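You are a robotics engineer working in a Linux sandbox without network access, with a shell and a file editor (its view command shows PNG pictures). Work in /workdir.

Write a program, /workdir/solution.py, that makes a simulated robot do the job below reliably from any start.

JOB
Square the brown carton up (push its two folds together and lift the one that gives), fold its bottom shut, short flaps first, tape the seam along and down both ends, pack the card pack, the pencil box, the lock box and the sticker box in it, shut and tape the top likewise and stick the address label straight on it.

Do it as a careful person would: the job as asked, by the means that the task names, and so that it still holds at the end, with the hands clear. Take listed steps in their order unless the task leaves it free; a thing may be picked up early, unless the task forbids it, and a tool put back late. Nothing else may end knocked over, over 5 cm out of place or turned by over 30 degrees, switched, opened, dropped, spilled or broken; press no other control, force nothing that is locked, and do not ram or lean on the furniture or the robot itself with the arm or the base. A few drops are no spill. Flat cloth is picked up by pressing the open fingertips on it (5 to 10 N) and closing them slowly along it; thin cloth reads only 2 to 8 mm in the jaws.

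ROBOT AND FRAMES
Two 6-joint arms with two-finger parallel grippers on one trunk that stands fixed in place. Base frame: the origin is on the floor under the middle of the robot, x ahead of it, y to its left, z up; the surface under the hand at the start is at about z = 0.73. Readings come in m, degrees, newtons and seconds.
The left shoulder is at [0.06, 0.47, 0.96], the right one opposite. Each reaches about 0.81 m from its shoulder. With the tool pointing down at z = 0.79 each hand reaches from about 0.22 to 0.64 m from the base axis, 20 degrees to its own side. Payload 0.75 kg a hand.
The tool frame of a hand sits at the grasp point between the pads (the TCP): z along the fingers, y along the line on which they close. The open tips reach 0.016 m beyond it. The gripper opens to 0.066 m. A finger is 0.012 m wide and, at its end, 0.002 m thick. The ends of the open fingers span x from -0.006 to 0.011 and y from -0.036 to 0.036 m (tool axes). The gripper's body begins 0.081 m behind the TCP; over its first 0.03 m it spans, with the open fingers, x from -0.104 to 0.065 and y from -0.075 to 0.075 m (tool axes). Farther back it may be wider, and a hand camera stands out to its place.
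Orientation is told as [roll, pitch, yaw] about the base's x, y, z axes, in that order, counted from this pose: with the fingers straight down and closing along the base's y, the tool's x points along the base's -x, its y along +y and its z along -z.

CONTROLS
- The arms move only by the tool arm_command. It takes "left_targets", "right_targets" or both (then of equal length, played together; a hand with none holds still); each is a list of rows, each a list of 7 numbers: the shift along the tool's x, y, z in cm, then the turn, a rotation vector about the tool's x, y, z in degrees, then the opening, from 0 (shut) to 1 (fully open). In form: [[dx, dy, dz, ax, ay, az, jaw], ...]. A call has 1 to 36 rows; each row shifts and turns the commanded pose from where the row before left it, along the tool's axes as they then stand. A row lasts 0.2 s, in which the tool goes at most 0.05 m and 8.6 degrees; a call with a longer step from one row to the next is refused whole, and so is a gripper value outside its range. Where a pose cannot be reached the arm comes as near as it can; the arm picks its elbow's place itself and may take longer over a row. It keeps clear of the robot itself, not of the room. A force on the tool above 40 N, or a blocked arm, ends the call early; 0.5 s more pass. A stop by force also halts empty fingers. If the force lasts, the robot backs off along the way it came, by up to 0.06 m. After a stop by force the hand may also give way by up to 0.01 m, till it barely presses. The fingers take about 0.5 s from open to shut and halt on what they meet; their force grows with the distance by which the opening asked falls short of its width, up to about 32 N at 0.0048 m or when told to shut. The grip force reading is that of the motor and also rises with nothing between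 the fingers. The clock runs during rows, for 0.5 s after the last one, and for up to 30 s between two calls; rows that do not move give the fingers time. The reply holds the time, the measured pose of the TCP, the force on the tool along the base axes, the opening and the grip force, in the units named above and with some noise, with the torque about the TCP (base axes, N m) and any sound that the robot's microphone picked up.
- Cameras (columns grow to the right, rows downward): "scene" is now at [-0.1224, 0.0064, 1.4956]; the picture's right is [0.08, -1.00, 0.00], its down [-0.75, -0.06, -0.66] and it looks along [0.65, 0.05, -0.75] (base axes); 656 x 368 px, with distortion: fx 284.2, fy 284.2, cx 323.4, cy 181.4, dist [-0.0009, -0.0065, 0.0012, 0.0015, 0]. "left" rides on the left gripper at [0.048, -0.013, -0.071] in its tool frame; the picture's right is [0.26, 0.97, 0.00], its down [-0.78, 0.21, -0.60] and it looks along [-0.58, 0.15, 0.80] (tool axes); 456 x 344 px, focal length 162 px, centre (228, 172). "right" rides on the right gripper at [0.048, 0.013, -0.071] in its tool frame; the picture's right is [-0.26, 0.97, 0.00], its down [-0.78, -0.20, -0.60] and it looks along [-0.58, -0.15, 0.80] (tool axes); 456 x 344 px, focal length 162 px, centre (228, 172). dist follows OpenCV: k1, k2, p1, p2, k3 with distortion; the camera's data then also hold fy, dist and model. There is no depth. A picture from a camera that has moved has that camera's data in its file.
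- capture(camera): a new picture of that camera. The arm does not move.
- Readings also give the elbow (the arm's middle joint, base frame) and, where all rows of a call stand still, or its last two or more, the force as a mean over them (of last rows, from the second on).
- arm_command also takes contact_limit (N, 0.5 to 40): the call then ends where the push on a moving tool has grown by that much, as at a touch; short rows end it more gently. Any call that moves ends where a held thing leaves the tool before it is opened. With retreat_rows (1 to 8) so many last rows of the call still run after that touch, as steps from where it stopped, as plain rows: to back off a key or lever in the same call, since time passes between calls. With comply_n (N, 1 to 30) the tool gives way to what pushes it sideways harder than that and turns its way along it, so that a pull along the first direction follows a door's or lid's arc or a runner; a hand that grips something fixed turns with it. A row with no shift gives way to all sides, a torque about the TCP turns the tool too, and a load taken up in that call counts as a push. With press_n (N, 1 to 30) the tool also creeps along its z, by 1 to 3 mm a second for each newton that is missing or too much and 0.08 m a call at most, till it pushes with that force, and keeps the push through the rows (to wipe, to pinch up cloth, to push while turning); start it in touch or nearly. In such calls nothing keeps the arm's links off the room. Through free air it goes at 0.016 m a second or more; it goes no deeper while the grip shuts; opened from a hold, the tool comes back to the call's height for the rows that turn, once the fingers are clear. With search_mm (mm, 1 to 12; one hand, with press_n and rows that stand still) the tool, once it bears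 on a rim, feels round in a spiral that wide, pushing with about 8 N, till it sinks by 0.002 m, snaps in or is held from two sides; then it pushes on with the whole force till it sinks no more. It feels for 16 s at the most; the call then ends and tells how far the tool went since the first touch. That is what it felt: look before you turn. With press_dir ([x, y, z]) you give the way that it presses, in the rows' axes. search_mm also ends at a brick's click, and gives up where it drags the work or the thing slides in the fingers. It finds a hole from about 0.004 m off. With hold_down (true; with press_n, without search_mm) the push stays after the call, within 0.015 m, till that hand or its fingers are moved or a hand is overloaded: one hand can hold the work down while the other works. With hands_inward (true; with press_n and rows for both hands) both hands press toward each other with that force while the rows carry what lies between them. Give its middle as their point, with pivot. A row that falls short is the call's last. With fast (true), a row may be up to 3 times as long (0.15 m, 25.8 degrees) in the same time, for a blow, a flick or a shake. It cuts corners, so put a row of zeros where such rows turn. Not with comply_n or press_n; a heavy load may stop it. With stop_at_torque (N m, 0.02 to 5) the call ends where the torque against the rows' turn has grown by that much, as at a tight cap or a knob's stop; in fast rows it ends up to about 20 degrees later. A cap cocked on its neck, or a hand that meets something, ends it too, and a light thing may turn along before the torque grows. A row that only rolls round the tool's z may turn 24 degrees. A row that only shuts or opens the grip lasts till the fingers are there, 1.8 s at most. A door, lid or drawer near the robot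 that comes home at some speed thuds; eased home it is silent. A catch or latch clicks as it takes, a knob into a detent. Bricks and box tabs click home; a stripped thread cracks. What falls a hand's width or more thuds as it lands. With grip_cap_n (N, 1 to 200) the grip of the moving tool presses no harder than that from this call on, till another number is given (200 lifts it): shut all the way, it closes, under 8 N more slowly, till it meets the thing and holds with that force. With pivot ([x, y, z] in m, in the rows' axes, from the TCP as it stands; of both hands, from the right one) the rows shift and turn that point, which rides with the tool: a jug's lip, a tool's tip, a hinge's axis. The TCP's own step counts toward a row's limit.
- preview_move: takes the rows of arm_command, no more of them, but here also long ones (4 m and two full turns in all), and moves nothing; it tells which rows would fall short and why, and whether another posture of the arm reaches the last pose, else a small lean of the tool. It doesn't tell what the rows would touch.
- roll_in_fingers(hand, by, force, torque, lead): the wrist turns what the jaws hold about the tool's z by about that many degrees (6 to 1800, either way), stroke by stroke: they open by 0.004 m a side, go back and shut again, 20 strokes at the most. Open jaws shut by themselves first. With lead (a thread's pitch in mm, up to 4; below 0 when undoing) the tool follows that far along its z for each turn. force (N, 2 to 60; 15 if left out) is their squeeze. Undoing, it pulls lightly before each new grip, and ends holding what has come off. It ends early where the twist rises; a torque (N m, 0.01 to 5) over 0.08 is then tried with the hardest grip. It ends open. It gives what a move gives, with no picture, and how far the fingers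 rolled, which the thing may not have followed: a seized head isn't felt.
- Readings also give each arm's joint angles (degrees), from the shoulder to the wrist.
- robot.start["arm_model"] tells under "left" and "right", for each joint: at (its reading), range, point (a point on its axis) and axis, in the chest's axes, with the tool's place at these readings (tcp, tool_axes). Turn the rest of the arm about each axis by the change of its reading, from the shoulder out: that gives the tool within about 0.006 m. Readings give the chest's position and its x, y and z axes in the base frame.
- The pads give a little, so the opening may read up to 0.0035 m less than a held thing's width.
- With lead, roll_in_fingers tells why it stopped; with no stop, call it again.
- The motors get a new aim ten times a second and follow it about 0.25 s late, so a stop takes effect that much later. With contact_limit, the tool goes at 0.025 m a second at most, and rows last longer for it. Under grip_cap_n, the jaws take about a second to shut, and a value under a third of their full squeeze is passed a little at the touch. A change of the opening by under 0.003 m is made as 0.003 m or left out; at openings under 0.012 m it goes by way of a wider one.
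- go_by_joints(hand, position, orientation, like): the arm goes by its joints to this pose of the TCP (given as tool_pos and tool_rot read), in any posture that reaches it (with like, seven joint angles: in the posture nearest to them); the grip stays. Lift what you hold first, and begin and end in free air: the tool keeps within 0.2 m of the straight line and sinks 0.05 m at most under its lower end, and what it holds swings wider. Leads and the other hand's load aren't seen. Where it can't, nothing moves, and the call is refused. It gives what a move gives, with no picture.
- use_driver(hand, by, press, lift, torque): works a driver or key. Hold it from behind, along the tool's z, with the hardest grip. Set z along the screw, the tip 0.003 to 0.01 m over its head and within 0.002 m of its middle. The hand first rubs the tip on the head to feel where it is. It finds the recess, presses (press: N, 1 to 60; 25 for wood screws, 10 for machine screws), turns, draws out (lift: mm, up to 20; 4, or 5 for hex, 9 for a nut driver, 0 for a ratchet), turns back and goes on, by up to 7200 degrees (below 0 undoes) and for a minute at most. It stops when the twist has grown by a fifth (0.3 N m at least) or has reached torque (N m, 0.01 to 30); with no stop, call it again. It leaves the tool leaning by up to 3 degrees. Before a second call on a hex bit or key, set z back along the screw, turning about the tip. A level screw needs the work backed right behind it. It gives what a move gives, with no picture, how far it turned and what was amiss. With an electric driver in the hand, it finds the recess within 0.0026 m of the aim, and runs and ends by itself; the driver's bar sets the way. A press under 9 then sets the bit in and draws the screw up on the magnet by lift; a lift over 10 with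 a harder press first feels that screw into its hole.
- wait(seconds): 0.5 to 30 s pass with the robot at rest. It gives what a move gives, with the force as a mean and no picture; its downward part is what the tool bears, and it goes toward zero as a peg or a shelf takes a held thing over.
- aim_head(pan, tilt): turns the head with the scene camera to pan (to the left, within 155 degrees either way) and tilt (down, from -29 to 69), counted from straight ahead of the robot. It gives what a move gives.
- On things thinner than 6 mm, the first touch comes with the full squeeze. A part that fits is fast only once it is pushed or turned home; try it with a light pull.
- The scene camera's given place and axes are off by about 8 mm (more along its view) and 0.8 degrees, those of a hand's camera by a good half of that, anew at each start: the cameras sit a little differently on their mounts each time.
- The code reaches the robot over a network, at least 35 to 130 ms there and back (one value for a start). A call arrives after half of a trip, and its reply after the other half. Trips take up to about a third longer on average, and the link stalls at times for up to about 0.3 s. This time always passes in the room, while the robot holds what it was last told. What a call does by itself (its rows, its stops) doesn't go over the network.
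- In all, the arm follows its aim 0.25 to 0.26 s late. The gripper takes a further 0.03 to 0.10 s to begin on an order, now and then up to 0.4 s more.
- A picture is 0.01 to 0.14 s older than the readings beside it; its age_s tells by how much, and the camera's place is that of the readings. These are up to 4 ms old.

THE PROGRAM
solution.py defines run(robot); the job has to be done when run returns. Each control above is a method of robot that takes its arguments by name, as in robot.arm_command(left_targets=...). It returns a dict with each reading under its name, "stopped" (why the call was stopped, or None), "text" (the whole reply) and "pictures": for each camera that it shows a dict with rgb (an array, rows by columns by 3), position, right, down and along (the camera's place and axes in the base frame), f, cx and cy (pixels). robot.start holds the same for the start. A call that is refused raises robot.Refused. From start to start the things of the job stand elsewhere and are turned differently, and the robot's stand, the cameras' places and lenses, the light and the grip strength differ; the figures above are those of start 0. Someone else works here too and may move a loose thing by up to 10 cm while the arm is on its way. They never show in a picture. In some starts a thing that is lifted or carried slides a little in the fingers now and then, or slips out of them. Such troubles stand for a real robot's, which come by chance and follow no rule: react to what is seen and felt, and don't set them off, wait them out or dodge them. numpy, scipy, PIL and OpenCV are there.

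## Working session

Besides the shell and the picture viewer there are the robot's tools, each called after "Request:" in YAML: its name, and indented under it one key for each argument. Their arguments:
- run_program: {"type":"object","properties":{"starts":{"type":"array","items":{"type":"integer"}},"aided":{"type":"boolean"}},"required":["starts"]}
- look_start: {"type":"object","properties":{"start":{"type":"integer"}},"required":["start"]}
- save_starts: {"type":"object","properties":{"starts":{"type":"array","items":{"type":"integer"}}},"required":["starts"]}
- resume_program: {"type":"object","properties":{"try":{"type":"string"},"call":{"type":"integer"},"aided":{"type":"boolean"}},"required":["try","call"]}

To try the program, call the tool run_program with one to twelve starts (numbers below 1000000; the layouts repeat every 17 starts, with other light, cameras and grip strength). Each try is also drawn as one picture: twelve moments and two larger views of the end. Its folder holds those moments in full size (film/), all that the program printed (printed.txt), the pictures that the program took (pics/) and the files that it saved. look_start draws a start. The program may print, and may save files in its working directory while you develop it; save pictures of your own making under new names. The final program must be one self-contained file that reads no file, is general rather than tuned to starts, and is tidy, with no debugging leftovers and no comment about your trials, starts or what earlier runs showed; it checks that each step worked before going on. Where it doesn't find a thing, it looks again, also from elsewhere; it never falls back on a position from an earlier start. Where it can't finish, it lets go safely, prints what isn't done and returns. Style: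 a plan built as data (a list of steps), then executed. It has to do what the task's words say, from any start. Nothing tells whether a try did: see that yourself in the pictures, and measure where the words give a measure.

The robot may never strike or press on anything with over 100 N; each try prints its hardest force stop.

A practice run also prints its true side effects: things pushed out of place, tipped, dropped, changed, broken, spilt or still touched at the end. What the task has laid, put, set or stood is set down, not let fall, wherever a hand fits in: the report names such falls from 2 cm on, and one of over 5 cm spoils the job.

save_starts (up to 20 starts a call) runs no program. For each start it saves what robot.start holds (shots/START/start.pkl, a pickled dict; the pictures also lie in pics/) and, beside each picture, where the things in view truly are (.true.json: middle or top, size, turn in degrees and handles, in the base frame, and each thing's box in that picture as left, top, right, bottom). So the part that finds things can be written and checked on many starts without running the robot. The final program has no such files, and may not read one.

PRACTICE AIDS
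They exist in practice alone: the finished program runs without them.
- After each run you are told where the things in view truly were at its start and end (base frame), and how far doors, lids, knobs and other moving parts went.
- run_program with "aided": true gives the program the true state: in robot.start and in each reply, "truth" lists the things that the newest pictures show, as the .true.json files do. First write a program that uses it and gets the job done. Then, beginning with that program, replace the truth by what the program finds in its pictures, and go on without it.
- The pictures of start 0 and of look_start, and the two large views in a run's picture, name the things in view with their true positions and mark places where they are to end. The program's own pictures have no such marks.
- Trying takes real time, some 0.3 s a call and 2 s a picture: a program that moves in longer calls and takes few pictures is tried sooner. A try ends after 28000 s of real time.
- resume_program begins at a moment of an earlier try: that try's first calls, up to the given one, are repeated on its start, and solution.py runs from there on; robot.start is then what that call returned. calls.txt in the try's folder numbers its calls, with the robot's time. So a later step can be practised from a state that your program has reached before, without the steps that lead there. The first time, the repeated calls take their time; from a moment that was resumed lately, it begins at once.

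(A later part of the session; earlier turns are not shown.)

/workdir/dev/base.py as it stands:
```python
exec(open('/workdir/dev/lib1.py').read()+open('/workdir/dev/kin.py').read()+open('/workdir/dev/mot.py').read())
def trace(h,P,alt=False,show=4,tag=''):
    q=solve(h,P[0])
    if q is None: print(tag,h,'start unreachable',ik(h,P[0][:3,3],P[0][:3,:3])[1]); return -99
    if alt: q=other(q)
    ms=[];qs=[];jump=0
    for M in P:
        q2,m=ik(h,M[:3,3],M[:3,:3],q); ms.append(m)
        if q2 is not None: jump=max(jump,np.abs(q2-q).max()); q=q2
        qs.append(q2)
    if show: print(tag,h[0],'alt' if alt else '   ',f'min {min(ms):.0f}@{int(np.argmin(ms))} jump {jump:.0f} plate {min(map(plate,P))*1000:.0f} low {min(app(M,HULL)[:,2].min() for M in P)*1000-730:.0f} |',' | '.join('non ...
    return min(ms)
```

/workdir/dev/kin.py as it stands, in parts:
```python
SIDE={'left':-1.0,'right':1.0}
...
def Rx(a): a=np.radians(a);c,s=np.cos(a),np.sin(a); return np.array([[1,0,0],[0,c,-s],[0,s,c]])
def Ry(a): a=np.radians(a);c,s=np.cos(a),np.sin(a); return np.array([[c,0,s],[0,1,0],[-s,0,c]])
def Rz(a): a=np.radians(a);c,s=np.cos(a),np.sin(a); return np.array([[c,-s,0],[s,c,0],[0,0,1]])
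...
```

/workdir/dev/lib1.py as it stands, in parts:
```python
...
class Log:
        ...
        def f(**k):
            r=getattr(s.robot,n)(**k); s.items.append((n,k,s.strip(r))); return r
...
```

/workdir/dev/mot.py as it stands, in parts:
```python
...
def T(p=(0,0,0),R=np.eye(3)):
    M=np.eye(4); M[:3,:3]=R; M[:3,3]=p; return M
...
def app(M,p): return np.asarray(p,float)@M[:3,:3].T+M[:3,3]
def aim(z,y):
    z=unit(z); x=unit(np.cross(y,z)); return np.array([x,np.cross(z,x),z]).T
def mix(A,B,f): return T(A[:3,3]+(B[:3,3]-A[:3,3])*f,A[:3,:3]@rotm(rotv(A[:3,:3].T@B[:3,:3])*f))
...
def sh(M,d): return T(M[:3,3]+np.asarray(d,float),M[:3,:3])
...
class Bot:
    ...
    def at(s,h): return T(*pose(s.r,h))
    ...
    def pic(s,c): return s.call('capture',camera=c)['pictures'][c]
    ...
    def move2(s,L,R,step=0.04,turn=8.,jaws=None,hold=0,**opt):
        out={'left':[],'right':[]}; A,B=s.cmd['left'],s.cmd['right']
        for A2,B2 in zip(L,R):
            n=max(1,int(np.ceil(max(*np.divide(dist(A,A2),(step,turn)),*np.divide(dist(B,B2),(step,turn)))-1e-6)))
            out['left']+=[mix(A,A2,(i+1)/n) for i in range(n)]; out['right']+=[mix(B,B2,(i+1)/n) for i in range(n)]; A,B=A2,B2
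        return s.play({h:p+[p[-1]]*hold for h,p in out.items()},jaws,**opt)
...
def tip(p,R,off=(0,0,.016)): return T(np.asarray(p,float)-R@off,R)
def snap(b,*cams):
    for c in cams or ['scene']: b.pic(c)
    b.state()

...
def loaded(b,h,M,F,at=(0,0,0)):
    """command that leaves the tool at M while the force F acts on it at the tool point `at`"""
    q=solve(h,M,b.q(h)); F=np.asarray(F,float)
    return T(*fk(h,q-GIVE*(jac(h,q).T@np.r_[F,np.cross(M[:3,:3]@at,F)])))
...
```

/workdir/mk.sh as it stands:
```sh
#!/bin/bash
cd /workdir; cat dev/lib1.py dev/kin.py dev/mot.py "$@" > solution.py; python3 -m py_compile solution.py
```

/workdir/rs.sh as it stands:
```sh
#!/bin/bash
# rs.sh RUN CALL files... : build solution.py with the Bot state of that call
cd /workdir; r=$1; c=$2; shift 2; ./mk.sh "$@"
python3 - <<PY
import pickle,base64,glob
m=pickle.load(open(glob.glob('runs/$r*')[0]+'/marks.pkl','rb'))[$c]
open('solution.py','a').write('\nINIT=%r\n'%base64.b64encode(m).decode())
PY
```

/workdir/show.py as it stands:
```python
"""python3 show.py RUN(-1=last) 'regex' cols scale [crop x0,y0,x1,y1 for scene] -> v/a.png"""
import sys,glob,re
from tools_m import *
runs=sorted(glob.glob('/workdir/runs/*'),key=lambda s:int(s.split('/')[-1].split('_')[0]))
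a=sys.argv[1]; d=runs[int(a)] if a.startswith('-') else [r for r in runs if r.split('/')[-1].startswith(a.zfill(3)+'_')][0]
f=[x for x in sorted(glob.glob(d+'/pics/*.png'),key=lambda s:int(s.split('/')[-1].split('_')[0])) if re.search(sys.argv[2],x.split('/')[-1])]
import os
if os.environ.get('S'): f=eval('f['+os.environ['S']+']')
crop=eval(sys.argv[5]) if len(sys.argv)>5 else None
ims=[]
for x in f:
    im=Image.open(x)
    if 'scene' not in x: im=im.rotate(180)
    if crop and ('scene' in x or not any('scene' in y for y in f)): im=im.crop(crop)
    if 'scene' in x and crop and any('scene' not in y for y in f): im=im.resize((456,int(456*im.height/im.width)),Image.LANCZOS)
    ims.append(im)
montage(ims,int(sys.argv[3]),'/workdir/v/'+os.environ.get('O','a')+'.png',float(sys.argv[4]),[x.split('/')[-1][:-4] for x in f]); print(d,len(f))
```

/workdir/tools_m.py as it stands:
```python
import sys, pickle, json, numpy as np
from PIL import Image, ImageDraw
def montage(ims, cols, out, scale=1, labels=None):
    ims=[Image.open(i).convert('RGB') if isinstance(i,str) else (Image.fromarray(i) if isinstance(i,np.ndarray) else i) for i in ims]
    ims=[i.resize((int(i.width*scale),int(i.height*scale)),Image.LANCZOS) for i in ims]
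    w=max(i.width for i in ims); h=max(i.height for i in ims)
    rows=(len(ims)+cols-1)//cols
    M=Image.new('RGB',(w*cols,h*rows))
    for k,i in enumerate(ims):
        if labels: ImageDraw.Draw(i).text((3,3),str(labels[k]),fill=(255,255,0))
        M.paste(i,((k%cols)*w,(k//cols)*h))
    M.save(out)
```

Request:
resume_program:
  try: "066_start12"
  call: 333
  aided: true

```text
start 12: the program ran to its end; ended at 477 s after 14 calls; force stops 0; side effects: parcel is still touched; parcel back is still touched; picture: runs/067_start12/film.png
truly, at the start (base frame, m): card pack middle [0.282, 0.125, 0.742], turned -87.0 degrees; brown carton inside top [0.347, -0.075, 0.808], turned -90.0 degrees; pencil box middle [0.469, 0.301, 0.739], turned 163.0 degrees; lock box middle [0.365, 0.3, 0.746], turned 152.0 degrees; sticker box middle [0.468, 0.176, 0.744], turned 128.0 degrees; address label middle [0.53, 0.16, 0.806], turned -90.0 degrees; brown carton left bottom flap middle [0.307, -0.045, 0.738], turned to 0.0 degrees (shut 90.0, open 0.0); brown carton front bottom flap middle [0.303, -0.075, 0.732], turned to 0.0 degrees (shut 90.0, open 0.0); brown carton left wall middle [0.387, -0.045, 0.738], turned to 2.0 degrees (shut 90.0, open 0.0); brown carton back bottom flap middle [0.303, -0.225, 0.741], turned to 0.0 degrees (shut 90.0, open 0.0); brown carton back wall middle [0.387, -0.225, 0.741], turned to 178.0 degrees (shut 90.0, open 0.0); brown carton left top flap middle [0.467, -0.045, 0.738], turned to 0.0 degrees (shut 90.0, open 0.0); brown carton front top flap middle [0.471, -0.075, 0.732], turned to 0.0 degrees (shut 90.0, open 0.0); label feeder middle [0.583, 0.16, 0.767], turned -90.0 degrees; brown carton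 back top flap middle [0.471, -0.225, 0.741], turned to 0.0 degrees (shut 90.0, open 0.0)
truly, at the end (base frame, m): brown carton middle [0.414, -0.126, 0.851], turned -15.0 degrees; card pack middle [0.281, 0.13, 0.742], turned -85.0 degrees; brown carton inside top [0.434, -0.052, 0.891], turned -15.0 degrees; pencil box middle [0.469, 0.301, 0.739], turned 163.0 degrees; lock box middle [0.365, 0.3, 0.746], turned 152.0 degrees; sticker box middle [0.471, 0.181, 0.744], turned 128.0 degrees; address label middle [0.53, 0.16, 0.806], turned -90.0 degrees; brown carton back wall middle [0.453, 0.023, 0.851], turned to 89.9 degrees (shut 90.0, open 0.0); brown carton back bottom flap middle [0.443, -0.014, 0.897], turned to 90.3 degrees (shut 90.0, open 0.0); brown carton front bottom flap middle [0.424, -0.089, 0.897], turned to 89.9 degrees (shut 90.0, open 0.0); brown carton left bottom flap middle [0.367, -0.034, 0.893], turned to 90.0 degrees (shut 90.0, open 0.0); brown carton left wall middle [0.33, -0.024, 0.851], turned to 90.1 degrees (shut 90.0, open 0.0); brown carton back top flap middle [0.453, 0.022, 0.768], turned to 0.8 degrees (shut 90.0, open 0.0); brown carton front top flap middle [0.414, -0.125, 0.768], turned to 0.7 degrees (shut 90.0, open 0.0); brown carton left top flap middle [0.329, -0.024, 0.772], turned to -1.2 degrees (shut 90.0, open 0.0); label feeder middle [0.583, 0.16, 0.767], turned -90.0 degrees
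truly, parts that move: brown carton left bottom flap turns from 90 (shut) to 0 (open) degrees: 0 at the start, 0 to 90 on the way, 90 at the end; brown carton front bottom flap turns from 90 (shut) to 0 (open) degrees: 0 at the start, 0 to 89.9 on the way, 89.9 at the end; brown carton left wall turns from 90 (shut) to 0 (open) degrees: 2 at the start, 2 to 90.1 on the way, 90.1 at the end; brown carton back bottom flap turns from 90 (shut) to 0 (open) degrees: 0 at the start, 0 to 90.3 on the way, 90.3 at the end; brown carton back wall turns from 90 (shut) to 0 (open) degrees: 178 at the start, 89.9 to 178 on the way, 89.9 at the end; brown carton left top flap turns from 90 (shut) to 0 (open) degrees: 0 at the start, -1.2 to 0 on the way, -1.2 at the end; brown carton front top flap turns from 90 (shut) to 0 (open) degrees: 0 at the start, 0 to 0.7 on the way, 0.7 at the end; brown carton back top flap turns from 90 (shut) to 0 (open) degrees: 0 at the start, 0 to 1.2 on the way, 0.8 at the end
46,38,-21 F 8,14,-4 gap 65.9 q 34,40,80,57,58,77
#341 473s up r at 369,-138,879 err 8,-21,-13 F -1,-14,-4 gap 65.9 q 36,13,125,91,26,63
   apart 0.175 -0.012
   TRUE  BBF=90 FBF=90 LBF=90 LW=90 carton[0.415, -0.123, 0.851] y-15.0 t90 inside[0.434, -0.049, 0.891] y-15.0 t
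#343 477s up l at 429,48,881 err 43,36,-22 F 6,14,-4 gap 65.9 q 34,39,80,56,59,79
#343 477s up r at 365,-139,892 err 5,-22,-14 F -2,-16,-4 gap 65.9 q 36,11,125,85,26,69
   apart 0.174 -0.011
   TRUE  BBF=90 FBF=90 LBF=90 LW=90 carton[0.414, -0.126, 0.851] y-15.0 t90 inside[0.434, -0.052, 0.891] y-15.0 t
   TRUE  BBF=90 FBF=90 LBF=90 LW=90 carton[0.414, -0.126, 0.851] y-15.0 t90 inside[0.434, -0.052, 0.891] y-15.0 t
real 37
```

```bash
cd /workdir; cat runs/067*/printed.txt | cut -c1-200 | sed 's/BBF.*carton/carton/; s/ gap 65.9//' | head -62; python3 show.py -1 'left|right' 4 1
```

```text
   TRUE  carton[0.408, -0.13, 0.851] y-17.0 t90 inside[0.43, -0.057, 0.891] y-17.0 t
#337 466s along l at 450,44,849 err 46,40,-23 F 13,10,-4 q 33,45,73,55,59,79
#337 466s along r at 389,-145,868 err 9,-24,-8 F -3,-17,0 q 33,17,123,92,28,60
   apart 0.175 -0.019
   TRUE  carton[0.413, -0.124, 0.857] y-15.0 t92 inside[0.434, -0.049, 0.894] y-15.0 t
#339 469s along l at 436,52,851 err 49,40,-20 F 13,12,-3 q 34,42,80,57,57,76
#339 469s along r at 372,-136,864 err 10,-20,-11 F 3,-13,-2 q 36,16,125,96,26,57
   apart 0.176 -0.013
   TRUE  carton[0.415, -0.121, 0.852] y-15.0 t90 inside[0.435, -0.047, 0.892] y-15.0 t
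#341 473s up l at 433,50,867 err 46,38,-21 F 8,14,-4 q 34,40,80,57,58,77
#341 473s up r at 369,-138,879 err 8,-21,-13 F -1,-14,-4 q 36,13,125,91,26,63
   apart 0.175 -0.012
   TRUE  carton[0.415, -0.123, 0.851] y-15.0 t90 inside[0.434, -0.049, 0.891] y-15.0 t
#343 477s up l at 429,48,881 err 43,36,-22 F 6,14,-4 q 34,39,80,56,59,79
#343 477s up r at 365,-139,892 err 5,-22,-14 F -2,-16,-4 q 36,11,125,85,26,69
   apart 0.174 -0.011
   TRUE  carton[0.414, -0.126, 0.851] y-15.0 t90 inside[0.434, -0.052, 0.891] y-15.0 t
   TRUE  carton[0.414, -0.126, 0.851] y-15.0 t90 inside[0.434, -0.052, 0.891] y-15.0 t
real 37                                                                                                                                                                                                 
/workdir/runs/067_start12 4
```

View /workdir/v/a.png

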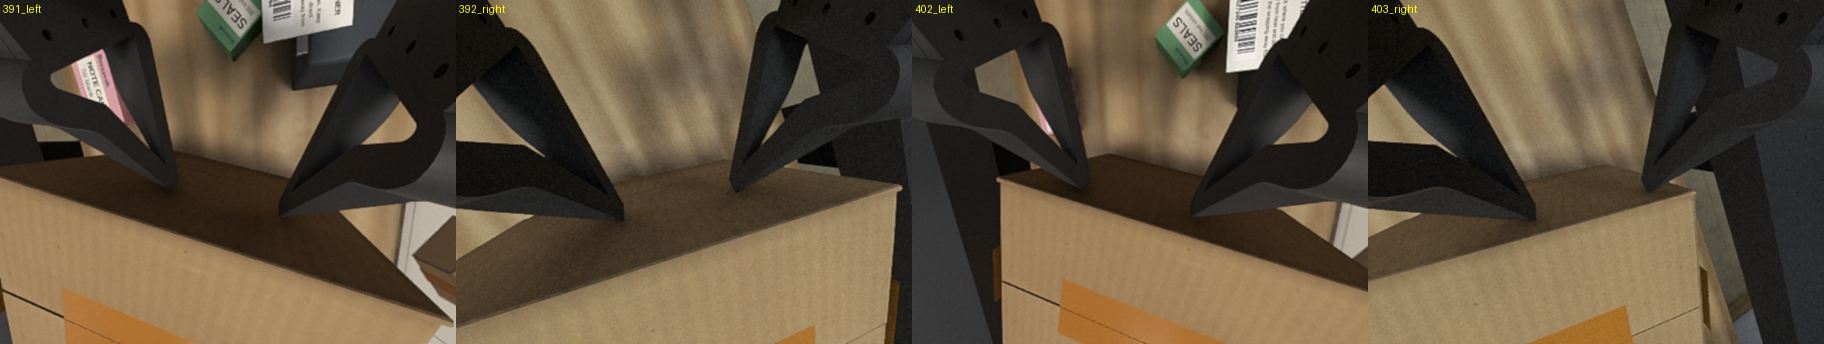

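```bash
cd /workdir; cat > dev/e39b.py <<'E'
def body(b):
    N=14
    def P(h,S,z,a,p,off=0,f=0,y=0):
        s=-SIDE[h]; R=aim(-s*X,Y*s); R=R if R[2,0]>0 else R@Rz(180)
        M=S@T([0,y,z],Rx(-a))@tip([s*(.079+off),0,0],Ry(-s*p)@R)
        return loaded(b,h,M,S[:3,:3]@[s*f,0,0],(0,0,.016))
    def both(f,**k):
        b.move2(f('left'),f('right'),**k); d=app(b.at('left'),[0,0,.016])-app(b.at('right'),[0,0,.016]); print('   apart',np.linalg.norm(d).round(3),d[2].round(3)); return np.linalg.norm(d)
    def cur():
        b.pic('scene'); c=b.fresh['brown carton inside']; return T([*c['top'][:2],.73],Rz(c['yaw']+90))
    for p,j in((8,1),(20,1),(20,0)):
        S=cur()
        both(lambda h:[P(h,S,.2,0,p,.03),P(h,S,.125,0,p,.025)],step=.02,tag='in',jaws={h:j for h in SIDE})
        both(lambda h:[P(h,S,.125,0,p,0,N)],step=.008,tag='squeeze'); snap(b)
        both(lambda h:[P(h,S,.16,0,p,0,N)],step=.008,tag=f'up{p}'); snap(b)
        both(lambda h:[P(h,S,.12,0,p,0,N),P(h,S,.125,0,p,.025)],step=.008,tag='down')
E
./rs.sh 066 337 dev/e39b.py
```

```text
(no output)
```

Request:
resume_program:
  try: "066_start12"
  call: 337
  aided: true

```text
start 12: the program ran to its end; ended at 497 s after 21 calls; force stops 0; side effects: none; picture: runs/068_start12/film.png
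truly, at the start (base frame, m): card pack middle [0.282, 0.125, 0.742], turned -87.0 degrees; brown carton inside top [0.347, -0.075, 0.808], turned -90.0 degrees; pencil box middle [0.469, 0.301, 0.739], turned 163.0 degrees; lock box middle [0.365, 0.3, 0.746], turned 152.0 degrees; sticker box middle [0.468, 0.176, 0.744], turned 128.0 degrees; address label middle [0.53, 0.16, 0.806], turned -90.0 degrees; brown carton left bottom flap middle [0.307, -0.045, 0.738], turned to 0.0 degrees (shut 90.0, open 0.0); brown carton front bottom flap middle [0.303, -0.075, 0.732], turned to 0.0 degrees (shut 90.0, open 0.0); brown carton left wall middle [0.387, -0.045, 0.738], turned to 2.0 degrees (shut 90.0, open 0.0); brown carton back bottom flap middle [0.303, -0.225, 0.741], turned to 0.0 degrees (shut 90.0, open 0.0); brown carton back wall middle [0.387, -0.225, 0.741], turned to 178.0 degrees (shut 90.0, open 0.0); brown carton left top flap middle [0.467, -0.045, 0.738], turned to 0.0 degrees (shut 90.0, open 0.0); brown carton front top flap middle [0.471, -0.075, 0.732], turned to 0.0 degrees (shut 90.0, open 0.0); label feeder middle [0.583, 0.16, 0.767], turned -90.0 degrees; brown carton back top flap middle [0.471, -0.225, 0.741], turned to 0.0 degrees (shut 90.0, open 0.0)
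truly, at the end (base frame, m): brown carton middle [0.395, -0.125, 0.851], turned -17.0 degrees; card pack middle [0.281, 0.13, 0.742], turned -85.0 degrees; brown carton inside top [0.417, -0.052, 0.891], turned -17.0 degrees; pencil box middle [0.469, 0.301, 0.739], turned 163.0 degrees; lock box middle [0.365, 0.3, 0.746], turned 152.0 degrees; sticker box middle [0.476, 0.198, 0.744], turned 129.0 degrees; address label middle [0.53, 0.16, 0.806], turned -90.0 degrees; brown carton back wall middle [0.439, 0.022, 0.851], turned to 89.9 degrees (shut 90.0, open 0.0); brown carton front bottom flap middle [0.406, -0.089, 0.897], turned to 89.9 degrees (shut 90.0, open 0.0); brown carton back bottom flap middle [0.428, -0.015, 0.897], turned to 90.2 degrees (shut 90.0, open 0.0); brown carton back top flap middle [0.439, 0.022, 0.768], turned to 0.5 degrees (shut 90.0, open 0.0); brown carton front top flap middle [0.395, -0.125, 0.768], turned to 0.7 degrees (shut 90.0, open 0.0); brown carton left bottom flap middle [0.351, -0.032, 0.893], turned to 89.9 degrees (shut 90.0, open 0.0); brown carton right wall middle [0.519, -0.083, 0.851], turned to 90.1 degrees (shut 90.0, open 0.0); brown carton left wall middle [0.315, -0.021, 0.851], turned to 90.1 degrees (shut 90.0, open 0.0); brown carton right top flap middle [0.519, -0.083, 0.772], turned to 0.0 degrees (shut 90.0, open 0.0)
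truly, parts that move: brown carton left bottom flap turns from 90 (shut) to 0 (open) degrees: 0 at the start, 0 to 90 on the way, 89.9 at the end; brown carton front bottom flap turns from 90 (shut) to 0 (open) degrees: 0 at the start, 0 to 89.9 on the way, 89.9 at the end; brown carton left wall turns from 90 (shut) to 0 (open) degrees: 2 at the start, 2 to 90.1 on the way, 90.1 at the end; brown carton back bottom flap turns from 90 (shut) to 0 (open) degrees: 0 at the start, 0 to 90.3 on the way, 90.2 at the end; brown carton back wall turns from 90 (shut) to 0 (open) degrees: 178 at the start, 89.9 to 178 on the way, 89.9 at the end; brown carton left top flap turns from 90 (shut) to 0 (open) degrees: 0 at the start, -1.2 to 0 on the way, -1.1 at the end; brown carton front top flap turns from 90 (shut) to 0 (open) degrees: 0 at the start, 0 to 1.6 on the way, 0.7 at the end; brown carton back top flap turns from 90 (shut) to 0 (open) degrees: 0 at the start, -0.6 to 1.4 on the way, 0.5 at the end
-154,864 err 3,-18,-1 F -8,-16,2 gap 0.0 q 20,31,117,99,62,34
   apart 0.159 -0.002
   TRUE  BBF=90 FBF=90 LBF=90 LW=90 carton[0.397, -0.125, 0.851] y-15.0 t90 inside[0.417, -0.051, 0.891] y-15.0 t
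#356 494s up20 l at 438,34,882 err 33,24,-19 F 4,10,-4 gap 0.0 q 33,39,93,95,54,52
#356 494s up20 r at 408,-152,890 err 3,-17,-11 F -2,-13,-5 gap 0.0 q 21,27,117,96,61,40
   apart 0.159 -0.007
   TRUE  BBF=90 FBF=90 LBF=90 LW=90 carton[0.396, -0.124, 0.851] y-16.0 t90 inside[0.418, -0.05, 0.891] y-16.0 t
#358 497s down l at 432,52,851 err 3,-6,-10 F 5,-4,-5 gap 0.0 q 31,42,96,97,57,46
#358 497s down r at 412,-175,859 err -5,5,-1 F 5,1,-4 gap 0.0 q 17,32,118,96,63,34
   apart 0.198 -0.009
real 52
```

```bash
cd /workdir; cat runs/068*/printed.txt | cut -c1-200 | sed 's/BBF.*carton/carton/; s/ gap 65.9//' | head -62
```

```text
#339 470s in l at 432,48,855 err 2,-1,-2 F -4,4,3 q 29,49,90,101,70,41
#339 470s in r at 389,-188,863 err -3,-1,5 F -4,-1,4 q 16,34,128,112,75,18
   apart 0.209 -0.008
#340 473s squeeze l at 425,22,857 err 26,21,-4 F -6,21,4 q 32,50,87,102,69,42
#340 473s squeeze r at 397,-168,864 err 11,-21,3 F -5,-17,4 q 20,35,126,116,74,18
   apart 0.16 -0.007
   TRUE  carton[0.411, -0.144, 0.851] y-7.0 t90 inside[0.421, -0.067, 0.891] y-7.0 t
#342 474s up8 l at 428,23,875 err 30,21,-21 F 7,10,-8 q 32,48,88,101,68,45
#342 474s up8 r at 401,-167,895 err 15,-19,-1 F 2,-13,-4 q 20,29,126,115,72,23
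   apart 0.161 -0.02
   TRUE  carton[0.415, -0.144, 0.881] y-7.0 t94 inside[0.424, -0.065, 0.915] y-7.0 t
#344 478s down l at 429,39,854 err -1,-10,-4 F 3,-3,1 q 30,50,89,101,70,41
#344 478s down r at 388,-183,856 err -4,4,-1 F 4,3,-5 q 17,36,127,112,75,17
   apart 0.194 -0.003
#346 480s in l at 437,51,860 err 2,-0,-0 F -3,3,2 q 30,43,92,92,60,49
#346 480s in r at 400,-186,865 err -6,-1,4 F -3,-2,3 q 17,28,125,102,62,30
   apart 0.21 -0.005
#347 482s squeeze l at 437,28,858 err 31,26,-9 F -5,20,3 q 33,45,88,92,57,50
#347 482s squeeze r at 407,-166,864 err 8,-23,-1 F -6,-18,1 q 20,29,122,105,59,30
   apart 0.166 -0.007
   TRUE  carton[0.415, -0.139, 0.851] y-4.0 t90 inside[0.421, -0.062, 0.891] y-4.0 t
#349 484s up20 l at 438,28,878 err 32,26,-23 F 3,14,-5 q 33,42,88,90,57,55
#349 484s up20 r at 408,-165,891 err 10,-22,-9 F -2,-16,-4 q 20,24,122,102,58,37
   apart 0.166 -0.013
   TRUE  carton[0.415, -0.139, 0.853] y-5.0 t91 inside[0.421, -0.062, 0.892] y-5.0 t
#351 488s down l at 436,45,849 err 1,-6,-11 F 6,-4,-4 q 31,45,90,92,60,50
#351 488s down r at 400,-181,859 err -5,4,-2 F 4,2,-5 q 18,29,124,102,62,29
   apart 0.199 -0.009
#353 490s in l at 434,57,860 err 5,-1,-0 F -2,2,2 gap 0.0 q 30,41,97,96,57,46
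#353 490s in r at 412,-181,865 err -5,-1,5 F -5,-2,3 gap 0.0 q 16,30,119,96,64,34
   apart 0.209 -0.005
#354 492s squeeze l at 436,33,862 err 31,23,-5 F -4,15,3 gap 0.0 q 33,42,93,98,54,47
#354 492s squeeze r at 409,-154,864 err 3,-18,-1 F -8,-16,2 gap 0.0 q 20,31,117,99,62,34
   apart 0.159 -0.002
   TRUE  carton[0.397, -0.125, 0.851] y-15.0 t90 inside[0.417, -0.051, 0.891] y-15.0 t
#356 494s up20 l at 438,34,882 err 33,24,-19 F 4,10,-4 gap 0.0 q 33,39,93,95,54,52
#356 494s up20 r at 408,-152,890 err 3,-17,-11 F -2,-13,-5 gap 0.0 q 21,27,117,96,61,40
   apart 0.159 -0.007
   TRUE  carton[0.396, -0.124, 0.851] y-16.0 t90 inside[0.418, -0.05, 0.891] y-16.0 t
#358 497s down l at 432,52,851 err 3,-6,-10 F 5,-4,-5 gap 0.0 q 31,42,96,97,57,46
#358 497s down r at 412,-175,859 err -5,5,-1 F 5,1,-4 gap 0.0 q 17,32,118,96,63,34
   apart 0.198 -0.009
real 52                                                                                                                                                                                                 
```

```bash
cd /workdir
cat > dev/e39.py <<'E'
def body(b):
    b.pic('scene'); c=b.fresh['brown carton inside']; S=T([*c['top'][:2],.73],Rz(c['yaw']+90)); E=T([.37,-.06,.73],Rz(85)); N=14
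    def P(h,S,z,a,p,off=0,f=0):
        s=-SIDE[h]; R=aim(-s*X,Y*s); R=R if R[2,0]>0 else R@Rz(180)
        M=S@T([0,0,z],Rx(-a))@tip([s*(.079+off),0,0],Ry(-s*p)@R)
        return loaded(b,h,M,S[:3,:3]@[s*f,0,0],(0,0,.016))
    def both(f,**k):
        b.move2(f('left'),f('right'),**k); d=app(b.at('left'),[0,0,.016])-app(b.at('right'),[0,0,.016]); print('   apart',np.linalg.norm(d).round(3),d[2].round(3)); return np.linalg.norm(d)
    both(lambda h:[P(h,S,.2,0,6,.03),P(h,S,.125,0,6,.025)],step=.02,tag='in')
    d0=both(lambda h:[P(h,S,.124,0,6,0,N)],step=.008,tag='squeeze')
    d=both(lambda h:[P(h,mix(S,E,f*f),.124+.085*f,0,6*(1-f),0,N) for f in np.linspace(0,1,7)[1:]],step=.012,turn=5,tag='lift'); snap(b)
    if d<d0-.02: return
    for a0 in(0,60,120): d=both(lambda h:[P(h,E,.21,a,0,0,N) for a in np.arange(a0+6,a0+61,6)],turn=6.1,tag='roll'); snap(b)
    if d<d0-.02: return
    F=T([.37,-.04,.73],Rz(70))
    for f0 in(0,.5): both(lambda h:[P(h,mix(E,F,f),.21-.125*f,180,-25*f,0,N) for f in np.linspace(f0,f0+.5,5)[1:]],step=.012,turn=5,tag='lower'); snap(b)
    both(lambda h:[P(h,F,.044,180,-28,0,N)],step=.005,tag='down'); snap(b)
    both(lambda h:[P(h,F,.046,180,-28,0.02)],step=.008,tag='free'); snap(b)
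    both(lambda h:[sh(P(h,F,.05,180,-30,0.05),[0,0,.03]),sh(P(h,F,.05,180,-30,0.08),[0,0,.15])],step=.02,tag='off'); snap(b)
E
./rs.sh 066 337 dev/e39.py
```

```text
(no output)
```

Request:
resume_program:
  try: "066_start12"
  call: 337
  aided: true

```text
start 12: the program ran to its end; ended at 497 s after 21 calls; force stops 0; side effects: none; picture: runs/069_start12/film.png
truly, at the start (base frame, m): card pack middle [0.282, 0.125, 0.742], turned -87.0 degrees; brown carton inside top [0.347, -0.075, 0.808], turned -90.0 degrees; pencil box middle [0.469, 0.301, 0.739], turned 163.0 degrees; lock box middle [0.365, 0.3, 0.746], turned 152.0 degrees; sticker box middle [0.468, 0.176, 0.744], turned 128.0 degrees; address label middle [0.53, 0.16, 0.806], turned -90.0 degrees; brown carton left bottom flap middle [0.307, -0.045, 0.738], turned to 0.0 degrees (shut 90.0, open 0.0); brown carton front bottom flap middle [0.303, -0.075, 0.732], turned to 0.0 degrees (shut 90.0, open 0.0); brown carton left wall middle [0.387, -0.045, 0.738], turned to 2.0 degrees (shut 90.0, open 0.0); brown carton back bottom flap middle [0.303, -0.225, 0.741], turned to 0.0 degrees (shut 90.0, open 0.0); brown carton back wall middle [0.387, -0.225, 0.741], turned to 178.0 degrees (shut 90.0, open 0.0); brown carton left top flap middle [0.467, -0.045, 0.738], turned to 0.0 degrees (shut 90.0, open 0.0); brown carton front top flap middle [0.471, -0.075, 0.732], turned to 0.0 degrees (shut 90.0, open 0.0); label feeder middle [0.583, 0.16, 0.767], turned -90.0 degrees; brown carton back top flap middle [0.471, -0.225, 0.741], turned to 0.0 degrees (shut 90.0, open 0.0)
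truly, at the end (base frame, m): brown carton middle [0.39, -0.127, 0.839], turned -118.0 degrees; card pack middle [0.281, 0.13, 0.742], turned -85.0 degrees; brown carton inside top [0.391, -0.04, 0.842], turned -118.0 degrees; pencil box middle [0.469, 0.301, 0.739], turned 163.0 degrees; lock box middle [0.365, 0.3, 0.746], turned 152.0 degrees; sticker box middle [0.466, 0.153, 0.744], turned 126.0 degrees; address label middle [0.53, 0.16, 0.805], turned -90.0 degrees; brown carton back wall middle [0.462, 0.009, 0.838], turned to 87.6 degrees (shut 90.0, open 0.0); brown carton back bottom flap middle [0.404, -0.003, 0.837], turned to 90.2 degrees (shut 90.0, open 0.0); brown carton front bottom flap middle [0.367, -0.071, 0.84], turned to 89.9 degrees (shut 90.0, open 0.0); brown carton right bottom flap middle [0.387, -0.043, 0.907], turned to 89.9 degrees (shut 90.0, open 0.0); brown carton right wall middle [0.424, -0.063, 0.945], turned to 92.4 degrees (shut 90.0, open 0.0); brown carton front top flap middle [0.464, -0.166, 0.839], turned to 0.7 degrees (shut 90.0, open 0.0); brown carton back top flap middle [0.536, -0.031, 0.838], turned to -0.3 degrees (shut 90.0, open 0.0); brown carton right top flap middle [0.494, -0.101, 0.945], turned to 0.1 degrees (shut 90.0, open 0.0); label feeder middle [0.583, 0.16, 0.767], turned -90.0 degrees
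truly, parts that move: brown carton left bottom flap turns from 90 (shut) to 0 (open) degrees: 0 at the start, 0 to 90 on the way, 90 at the end; brown carton front bottom flap turns from 90 (shut) to 0 (open) degrees: 0 at the start, 0 to 89.9 on the way, 89.9 at the end; brown carton left wall turns from 90 (shut) to 0 (open) degrees: 2 at the start, 2 to 92.4 on the way, 92.4 at the end; brown carton back bottom flap turns from 90 (shut) to 0 (open) degrees: 0 at the start, 0 to 90.3 on the way, 90.2 at the end; brown carton back wall turns from 90 (shut) to 0 (open) degrees: 178 at the start, 87.6 to 178 on the way, 87.6 at the end; brown carton left top flap turns from 90 (shut) to 0 (open) degrees: 0 at the start, -1.2 to 1.2 on the way, 1.2 at the end; brown carton front top flap turns from 90 (shut) to 0 (open) degrees: 0 at the start, 0 to 1.6 on the way, 0.7 at the end; brown carton back top flap turns from 90 (shut) to 0 (open) degrees: 0 at the start, -0.3 to 1 on the way, -0.3 at the end
0.388, -0.119, 0.838] y-122.0 t88 inside[0.394, -0.033, 0.842] y-122.0 t
#355 494s free l at 412,60,781 err 3,-6,-2 F 2,-2,0 gap 65.9 q 31,53,84,77,63,-132
#355 494s free r at 326,-142,784 err -5,4,1 F 2,2,-5 gap 65.9 q 38,34,137,144,55,-174
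   apart 0.192 -0.003
   TRUE  BBF=90 FBF=90 LW=92 RBF=90 carton[0.39, -0.127, 0.839] y-118.0 t88 inside[0.391, -0.04, 0.842] y-118.0 t
#357 496s off l at 427,118,924 err -2,-4,-14 F 0,-1,-4 gap 65.9 q 24,33,89,66,73,-115
#357 496s off r at 305,-201,938 err -6,1,0 F 2,1,-4 gap 65.9 q 29,-8,147,106,37,-132
   apart 0.314 -0.014
   TRUE  BBF=90 BW=88 FBF=90 RBF=90 RW=92 carton[0.39, -0.127, 0.839] y-118.0 t88 inside[0.391, -0.04, 0.842] y-118.0 t
real 54
```

```bash
cd /workdir; cat runs/069*/printed.txt | cut -c1-200 | sed 's/BBF.*carton/carton/; s/ gap 65.9//' | head -62; python3 show.py -1 'scene' 4 1.4 '[190,40,470,250]'
```

```text
#339 470s in l at 433,48,858 err 4,-1,1 F -6,5,7 q 29,50,90,103,72,39
#339 470s in r at 389,-188,862 err -4,-0,5 F -4,-1,4 q 16,36,128,113,78,16
   apart 0.208 -0.004
#340 473s squeeze l at 425,21,858 err 26,20,-2 F -4,20,6 q 32,51,87,103,71,40
#340 473s squeeze r at 397,-168,863 err 11,-20,3 F -5,-17,4 q 19,37,125,117,76,16
   apart 0.159 -0.005
#341 476s lift l at 381,31,928 err 24,14,-13 F 5,9,-5 q 35,37,104,114,71,35
#341 476s lift r at 368,-158,939 err 17,-17,-2 F 4,-11,-5 q 22,24,130,116,78,23
   apart 0.158 -0.011
   TRUE  carton[0.38, -0.135, 0.928] y-2.0 t92 inside[0.383, -0.057, 0.965] y-2.0 t
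#343 478s roll l at 389,34,930 err 32,16,-13 F 6,10,-2 q 35,37,104,115,71,-24
#343 478s roll r at 352,-150,939 err 1,-8,-4 F 1,-8,-4 q 23,24,131,114,79,-36
   apart 0.156 -0.009
   TRUE  carton[0.367, -0.129, 0.949] y1.0 t99 inside[0.354, -0.044, 0.956] y1.0 t
#345 481s roll l at 395,37,951 err 38,20,8 F 2,16,6 q 34,35,104,116,72,-84
#345 481s roll r at 357,-157,933 err 6,-15,-9 F -1,-16,-6 q 22,24,131,114,78,-96
   apart 0.167 0.019
   TRUE  carton[0.375, -0.13, 0.957] y141.0 t95 inside[0.351, -0.048, 0.945] y141.0 t
#347 484s roll l at 377,29,945 err 20,12,3 F -3,18,4 q 36,35,104,113,72,-144
#347 484s roll r at 379,-172,936 err 28,-30,-6 F 3,-18,-5 q 20,24,131,117,77,-156
   apart 0.17 0.01
   TRUE  carton[0.372, -0.137, 0.971] y168.0 t101
#349 487s lower l at 388,42,876 err 22,20,-9 F -6,22,1 q 33,42,97,96,68,-138
#349 487s lower r at 371,-157,888 err 27,-27,2 F 3,-20,0 q 26,24,135,127,64,-163
   apart 0.169 -0.013
   TRUE  carton[0.367, -0.119, 0.919] y160.0 t108
#351 489s lower l at 414,46,828 err 40,22,2 F 0,13,4 q 32,48,85,80,64,-129
#351 489s lower r at 336,-123,832 err -3,-8,0 F -6,-12,3 gap 65.5 q 39,27,136,143,52,-169
   apart 0.157 -0.004
   TRUE  carton[0.39, -0.118, 0.842] y-121.0 t89 inside[0.396, -0.032, 0.844] y-121.0 t
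#353 492s down l at 415,45,788 err 41,23,1 F 1,12,4 q 32,53,83,79,62,-130
#353 492s down r at 334,-123,791 err -5,-9,-1 F -9,-12,5 gap 65.5 q 40,34,134,146,53,-172
   apart 0.158 -0.004
   TRUE  carton[0.388, -0.119, 0.838] y-122.0 t88 inside[0.394, -0.033, 0.842] y-122.0 t
#355 494s free l at 412,60,781 err 3,-6,-2 F 2,-2,0 q 31,53,84,77,63,-132
#355 494s free r at 326,-142,784 err -5,4,1 F 2,2,-5 q 38,34,137,144,55,-174
   apart 0.192 -0.003
   TRUE  carton[0.39, -0.127, 0.839] y-118.0 t88 inside[0.391, -0.04, 0.842] y-118.0 t
#357 496s off l at 427,118,924 err -2,-4,-14 F 0,-1,-4 q 24,33,89,66,73,-115
#357 496s off r at 305,-201,938 err -6,1,0 F 2,1,-4 q 29,-8,147,106,37,-132
   apart 0.314 -0.014
   TRUE  carton[0.39, -0.127, 0.839] y-118.0 t88 inside[0.391, -0.04, 0.842] y-118.0 t
real 54                                                                                                                                                                                                 
/workdir/runs/069_start12 11
```

View /workdir/v/a.png

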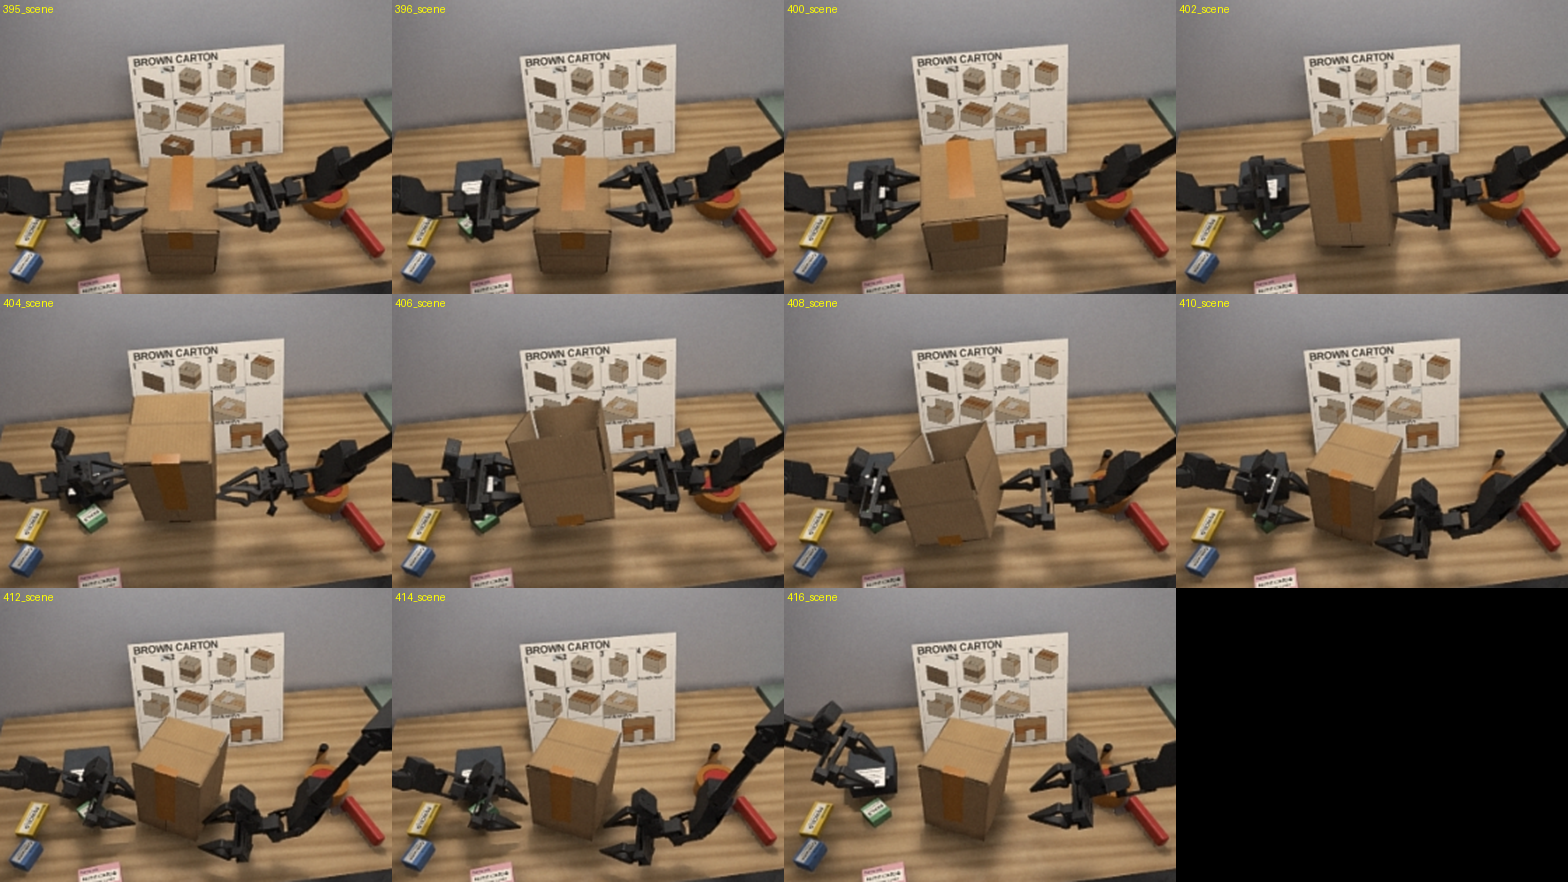

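```bash
cd /workdir
cat > /tmp/t.py <<'E'
exec(open('/workdir/dev/base.py').read())
def V(h,D,z,a,p,off=0):
    s=-SIDE[h]; R=aim(-s*X,Y*s); R=R if R[2,0]>0 else R@Rz(180)
    return D@T([0,0,z],Rx(-a))@T([s*.102,0,0],Rz(-12))@tip([s*off,0,0],Ry(-s*p)@R)
def flip(h,D,E,F,way):
    out=[]
    for f in np.linspace(0,1,5): out.append(V(h,mix(D,E,f),.122+.08*f,0,20*(1-f)))
    for a in np.arange(0,181,7.5): out.append(V(h,E,.2,way*a,0))
    for f in np.linspace(0,1,8): out.append(V(h,mix(E,F,f),.2-.15*f,way*180,-25*f))
    return out
for az,az2,az3 in((128,100,100),(117,100,110),(117,117,117),(117,90,120)):
  for way in(1,-1):
    for h in SIDE:
        trace(h,flip(h,T([.39,-.04,.73],Rz(az)),T([.38,-.04,.73],Rz(az2)),T([.38,-.04,.73],Rz(az3)),way),tag=f'{az} {way}')
E
python3 /tmp/t.py
```

```text
128 1 l     min 4@36 jump 16 plate 19 low 21 | 54,26,130,167,47,5 | 34,24,120,116,61,-20 | 42,21,130,146,57,-127 | 45,38,124,152,49,-171
128 1 r     min 20@0 jump 13 plate 132 low 21 | 19,50,76,70,83,53 | 19,37,115,108,91,-26 | 17,42,100,93,97,-105 | 20,48,97,73,71,-142
128 -1 l     min -15@29 jump 16 plate 19 low 21 | 54,26,130,167,47,5 | 34,36,119,127,84,72 | 42,31,129,151,80,153 | 45,38,124,152,49,189
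128 -1 r     min -47@29 jump 13 plate 118 low 21 | 19,50,76,70,83,53 | 19,26,117,97,73,90 | 17,35,101,83,86,187 | 20,48,97,73,71,218
117 1 l     min -4@37 jump 10 plate 19 low 21 | 44,28,127,140,49,17 | 34,24,120,116,61,-20 | 42,21,130,146,57,-127 | 54,38,128,175,50,-179
117 1 r     min 16@37 jump 8 plate 132 low 21 | 18,42,94,78,73,46 | 19,37,115,108,91,-26 | 17,42,100,93,97,-105 | 20,54,81,64,80,-136
117 -1 l     min -15@29 jump 8 plate 19 low 21 | 44,28,127,140,49,17 | 34,36,119,127,84,72 | 42,31,129,151,80,153 | 54,38,128,175,50,181
117 -1 r     min -49@37 jump 9 plate 118 low 21 | 18,42,94,78,73,46 | 19,26,117,97,73,90 | 17,35,101,83,86,187 | 20,54,81,64,80,224
117 1 l     min -16@35 jump 10 plate -12 low 21 | 44,28,127,140,49,17 | 47,18,132,151,54,-38 | 59,19,135,187,56,-146 | 61,38,128,191,50,-183
117 1 r     min 10@37 jump 8 plate 192 low 21 | 18,42,94,78,73,46 | 18,47,91,95,98,-10 | 19,55,71,85,109,-89 | 21,60,69,60,87,-132
117 -1 l     min -16@35 jump 7 plate -12 low 21 | 44,28,127,140,49,17 | 47,32,131,157,84,58 | 59,30,133,186,81,141 | 61,38,128,191,50,177
117 -1 r     min -61@29 jump 9 plate 184 low 21 | 18,42,94,78,73,46 | 18,38,93,81,85,102 | 19,49,73,74,101,199 | 21,60,69,60,87,228
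117 1 l     min -23@37 jump 13 plate -20 low 21 | 44,28,127,140,49,17 | 30,30,109,101,68,-11 | 35,25,122,126,61,-116 | 63,38,127,198,51,-185
117 1 r     min 7@37 jump 12 plate 93 low 21 | 18,42,94,78,73,46 | 22,33,127,121,90,-35 | 18,37,114,101,92,-114 | 21,63,63,58,91,-130
117 -1 l     min -25@29 jump 13 plate -20 low 21 | 44,28,127,140,49,17 | 30,41,108,114,87,81 | 35,34,121,134,80,161 | 63,38,127,198,51,175
117 -1 r     min -55@37 jump 12 plate 79 low 21 | 18,42,94,78,73,46 | 22,20,129,111,67,82 | 18,28,115,92,79,180 | 21,63,63,58,91,230
```

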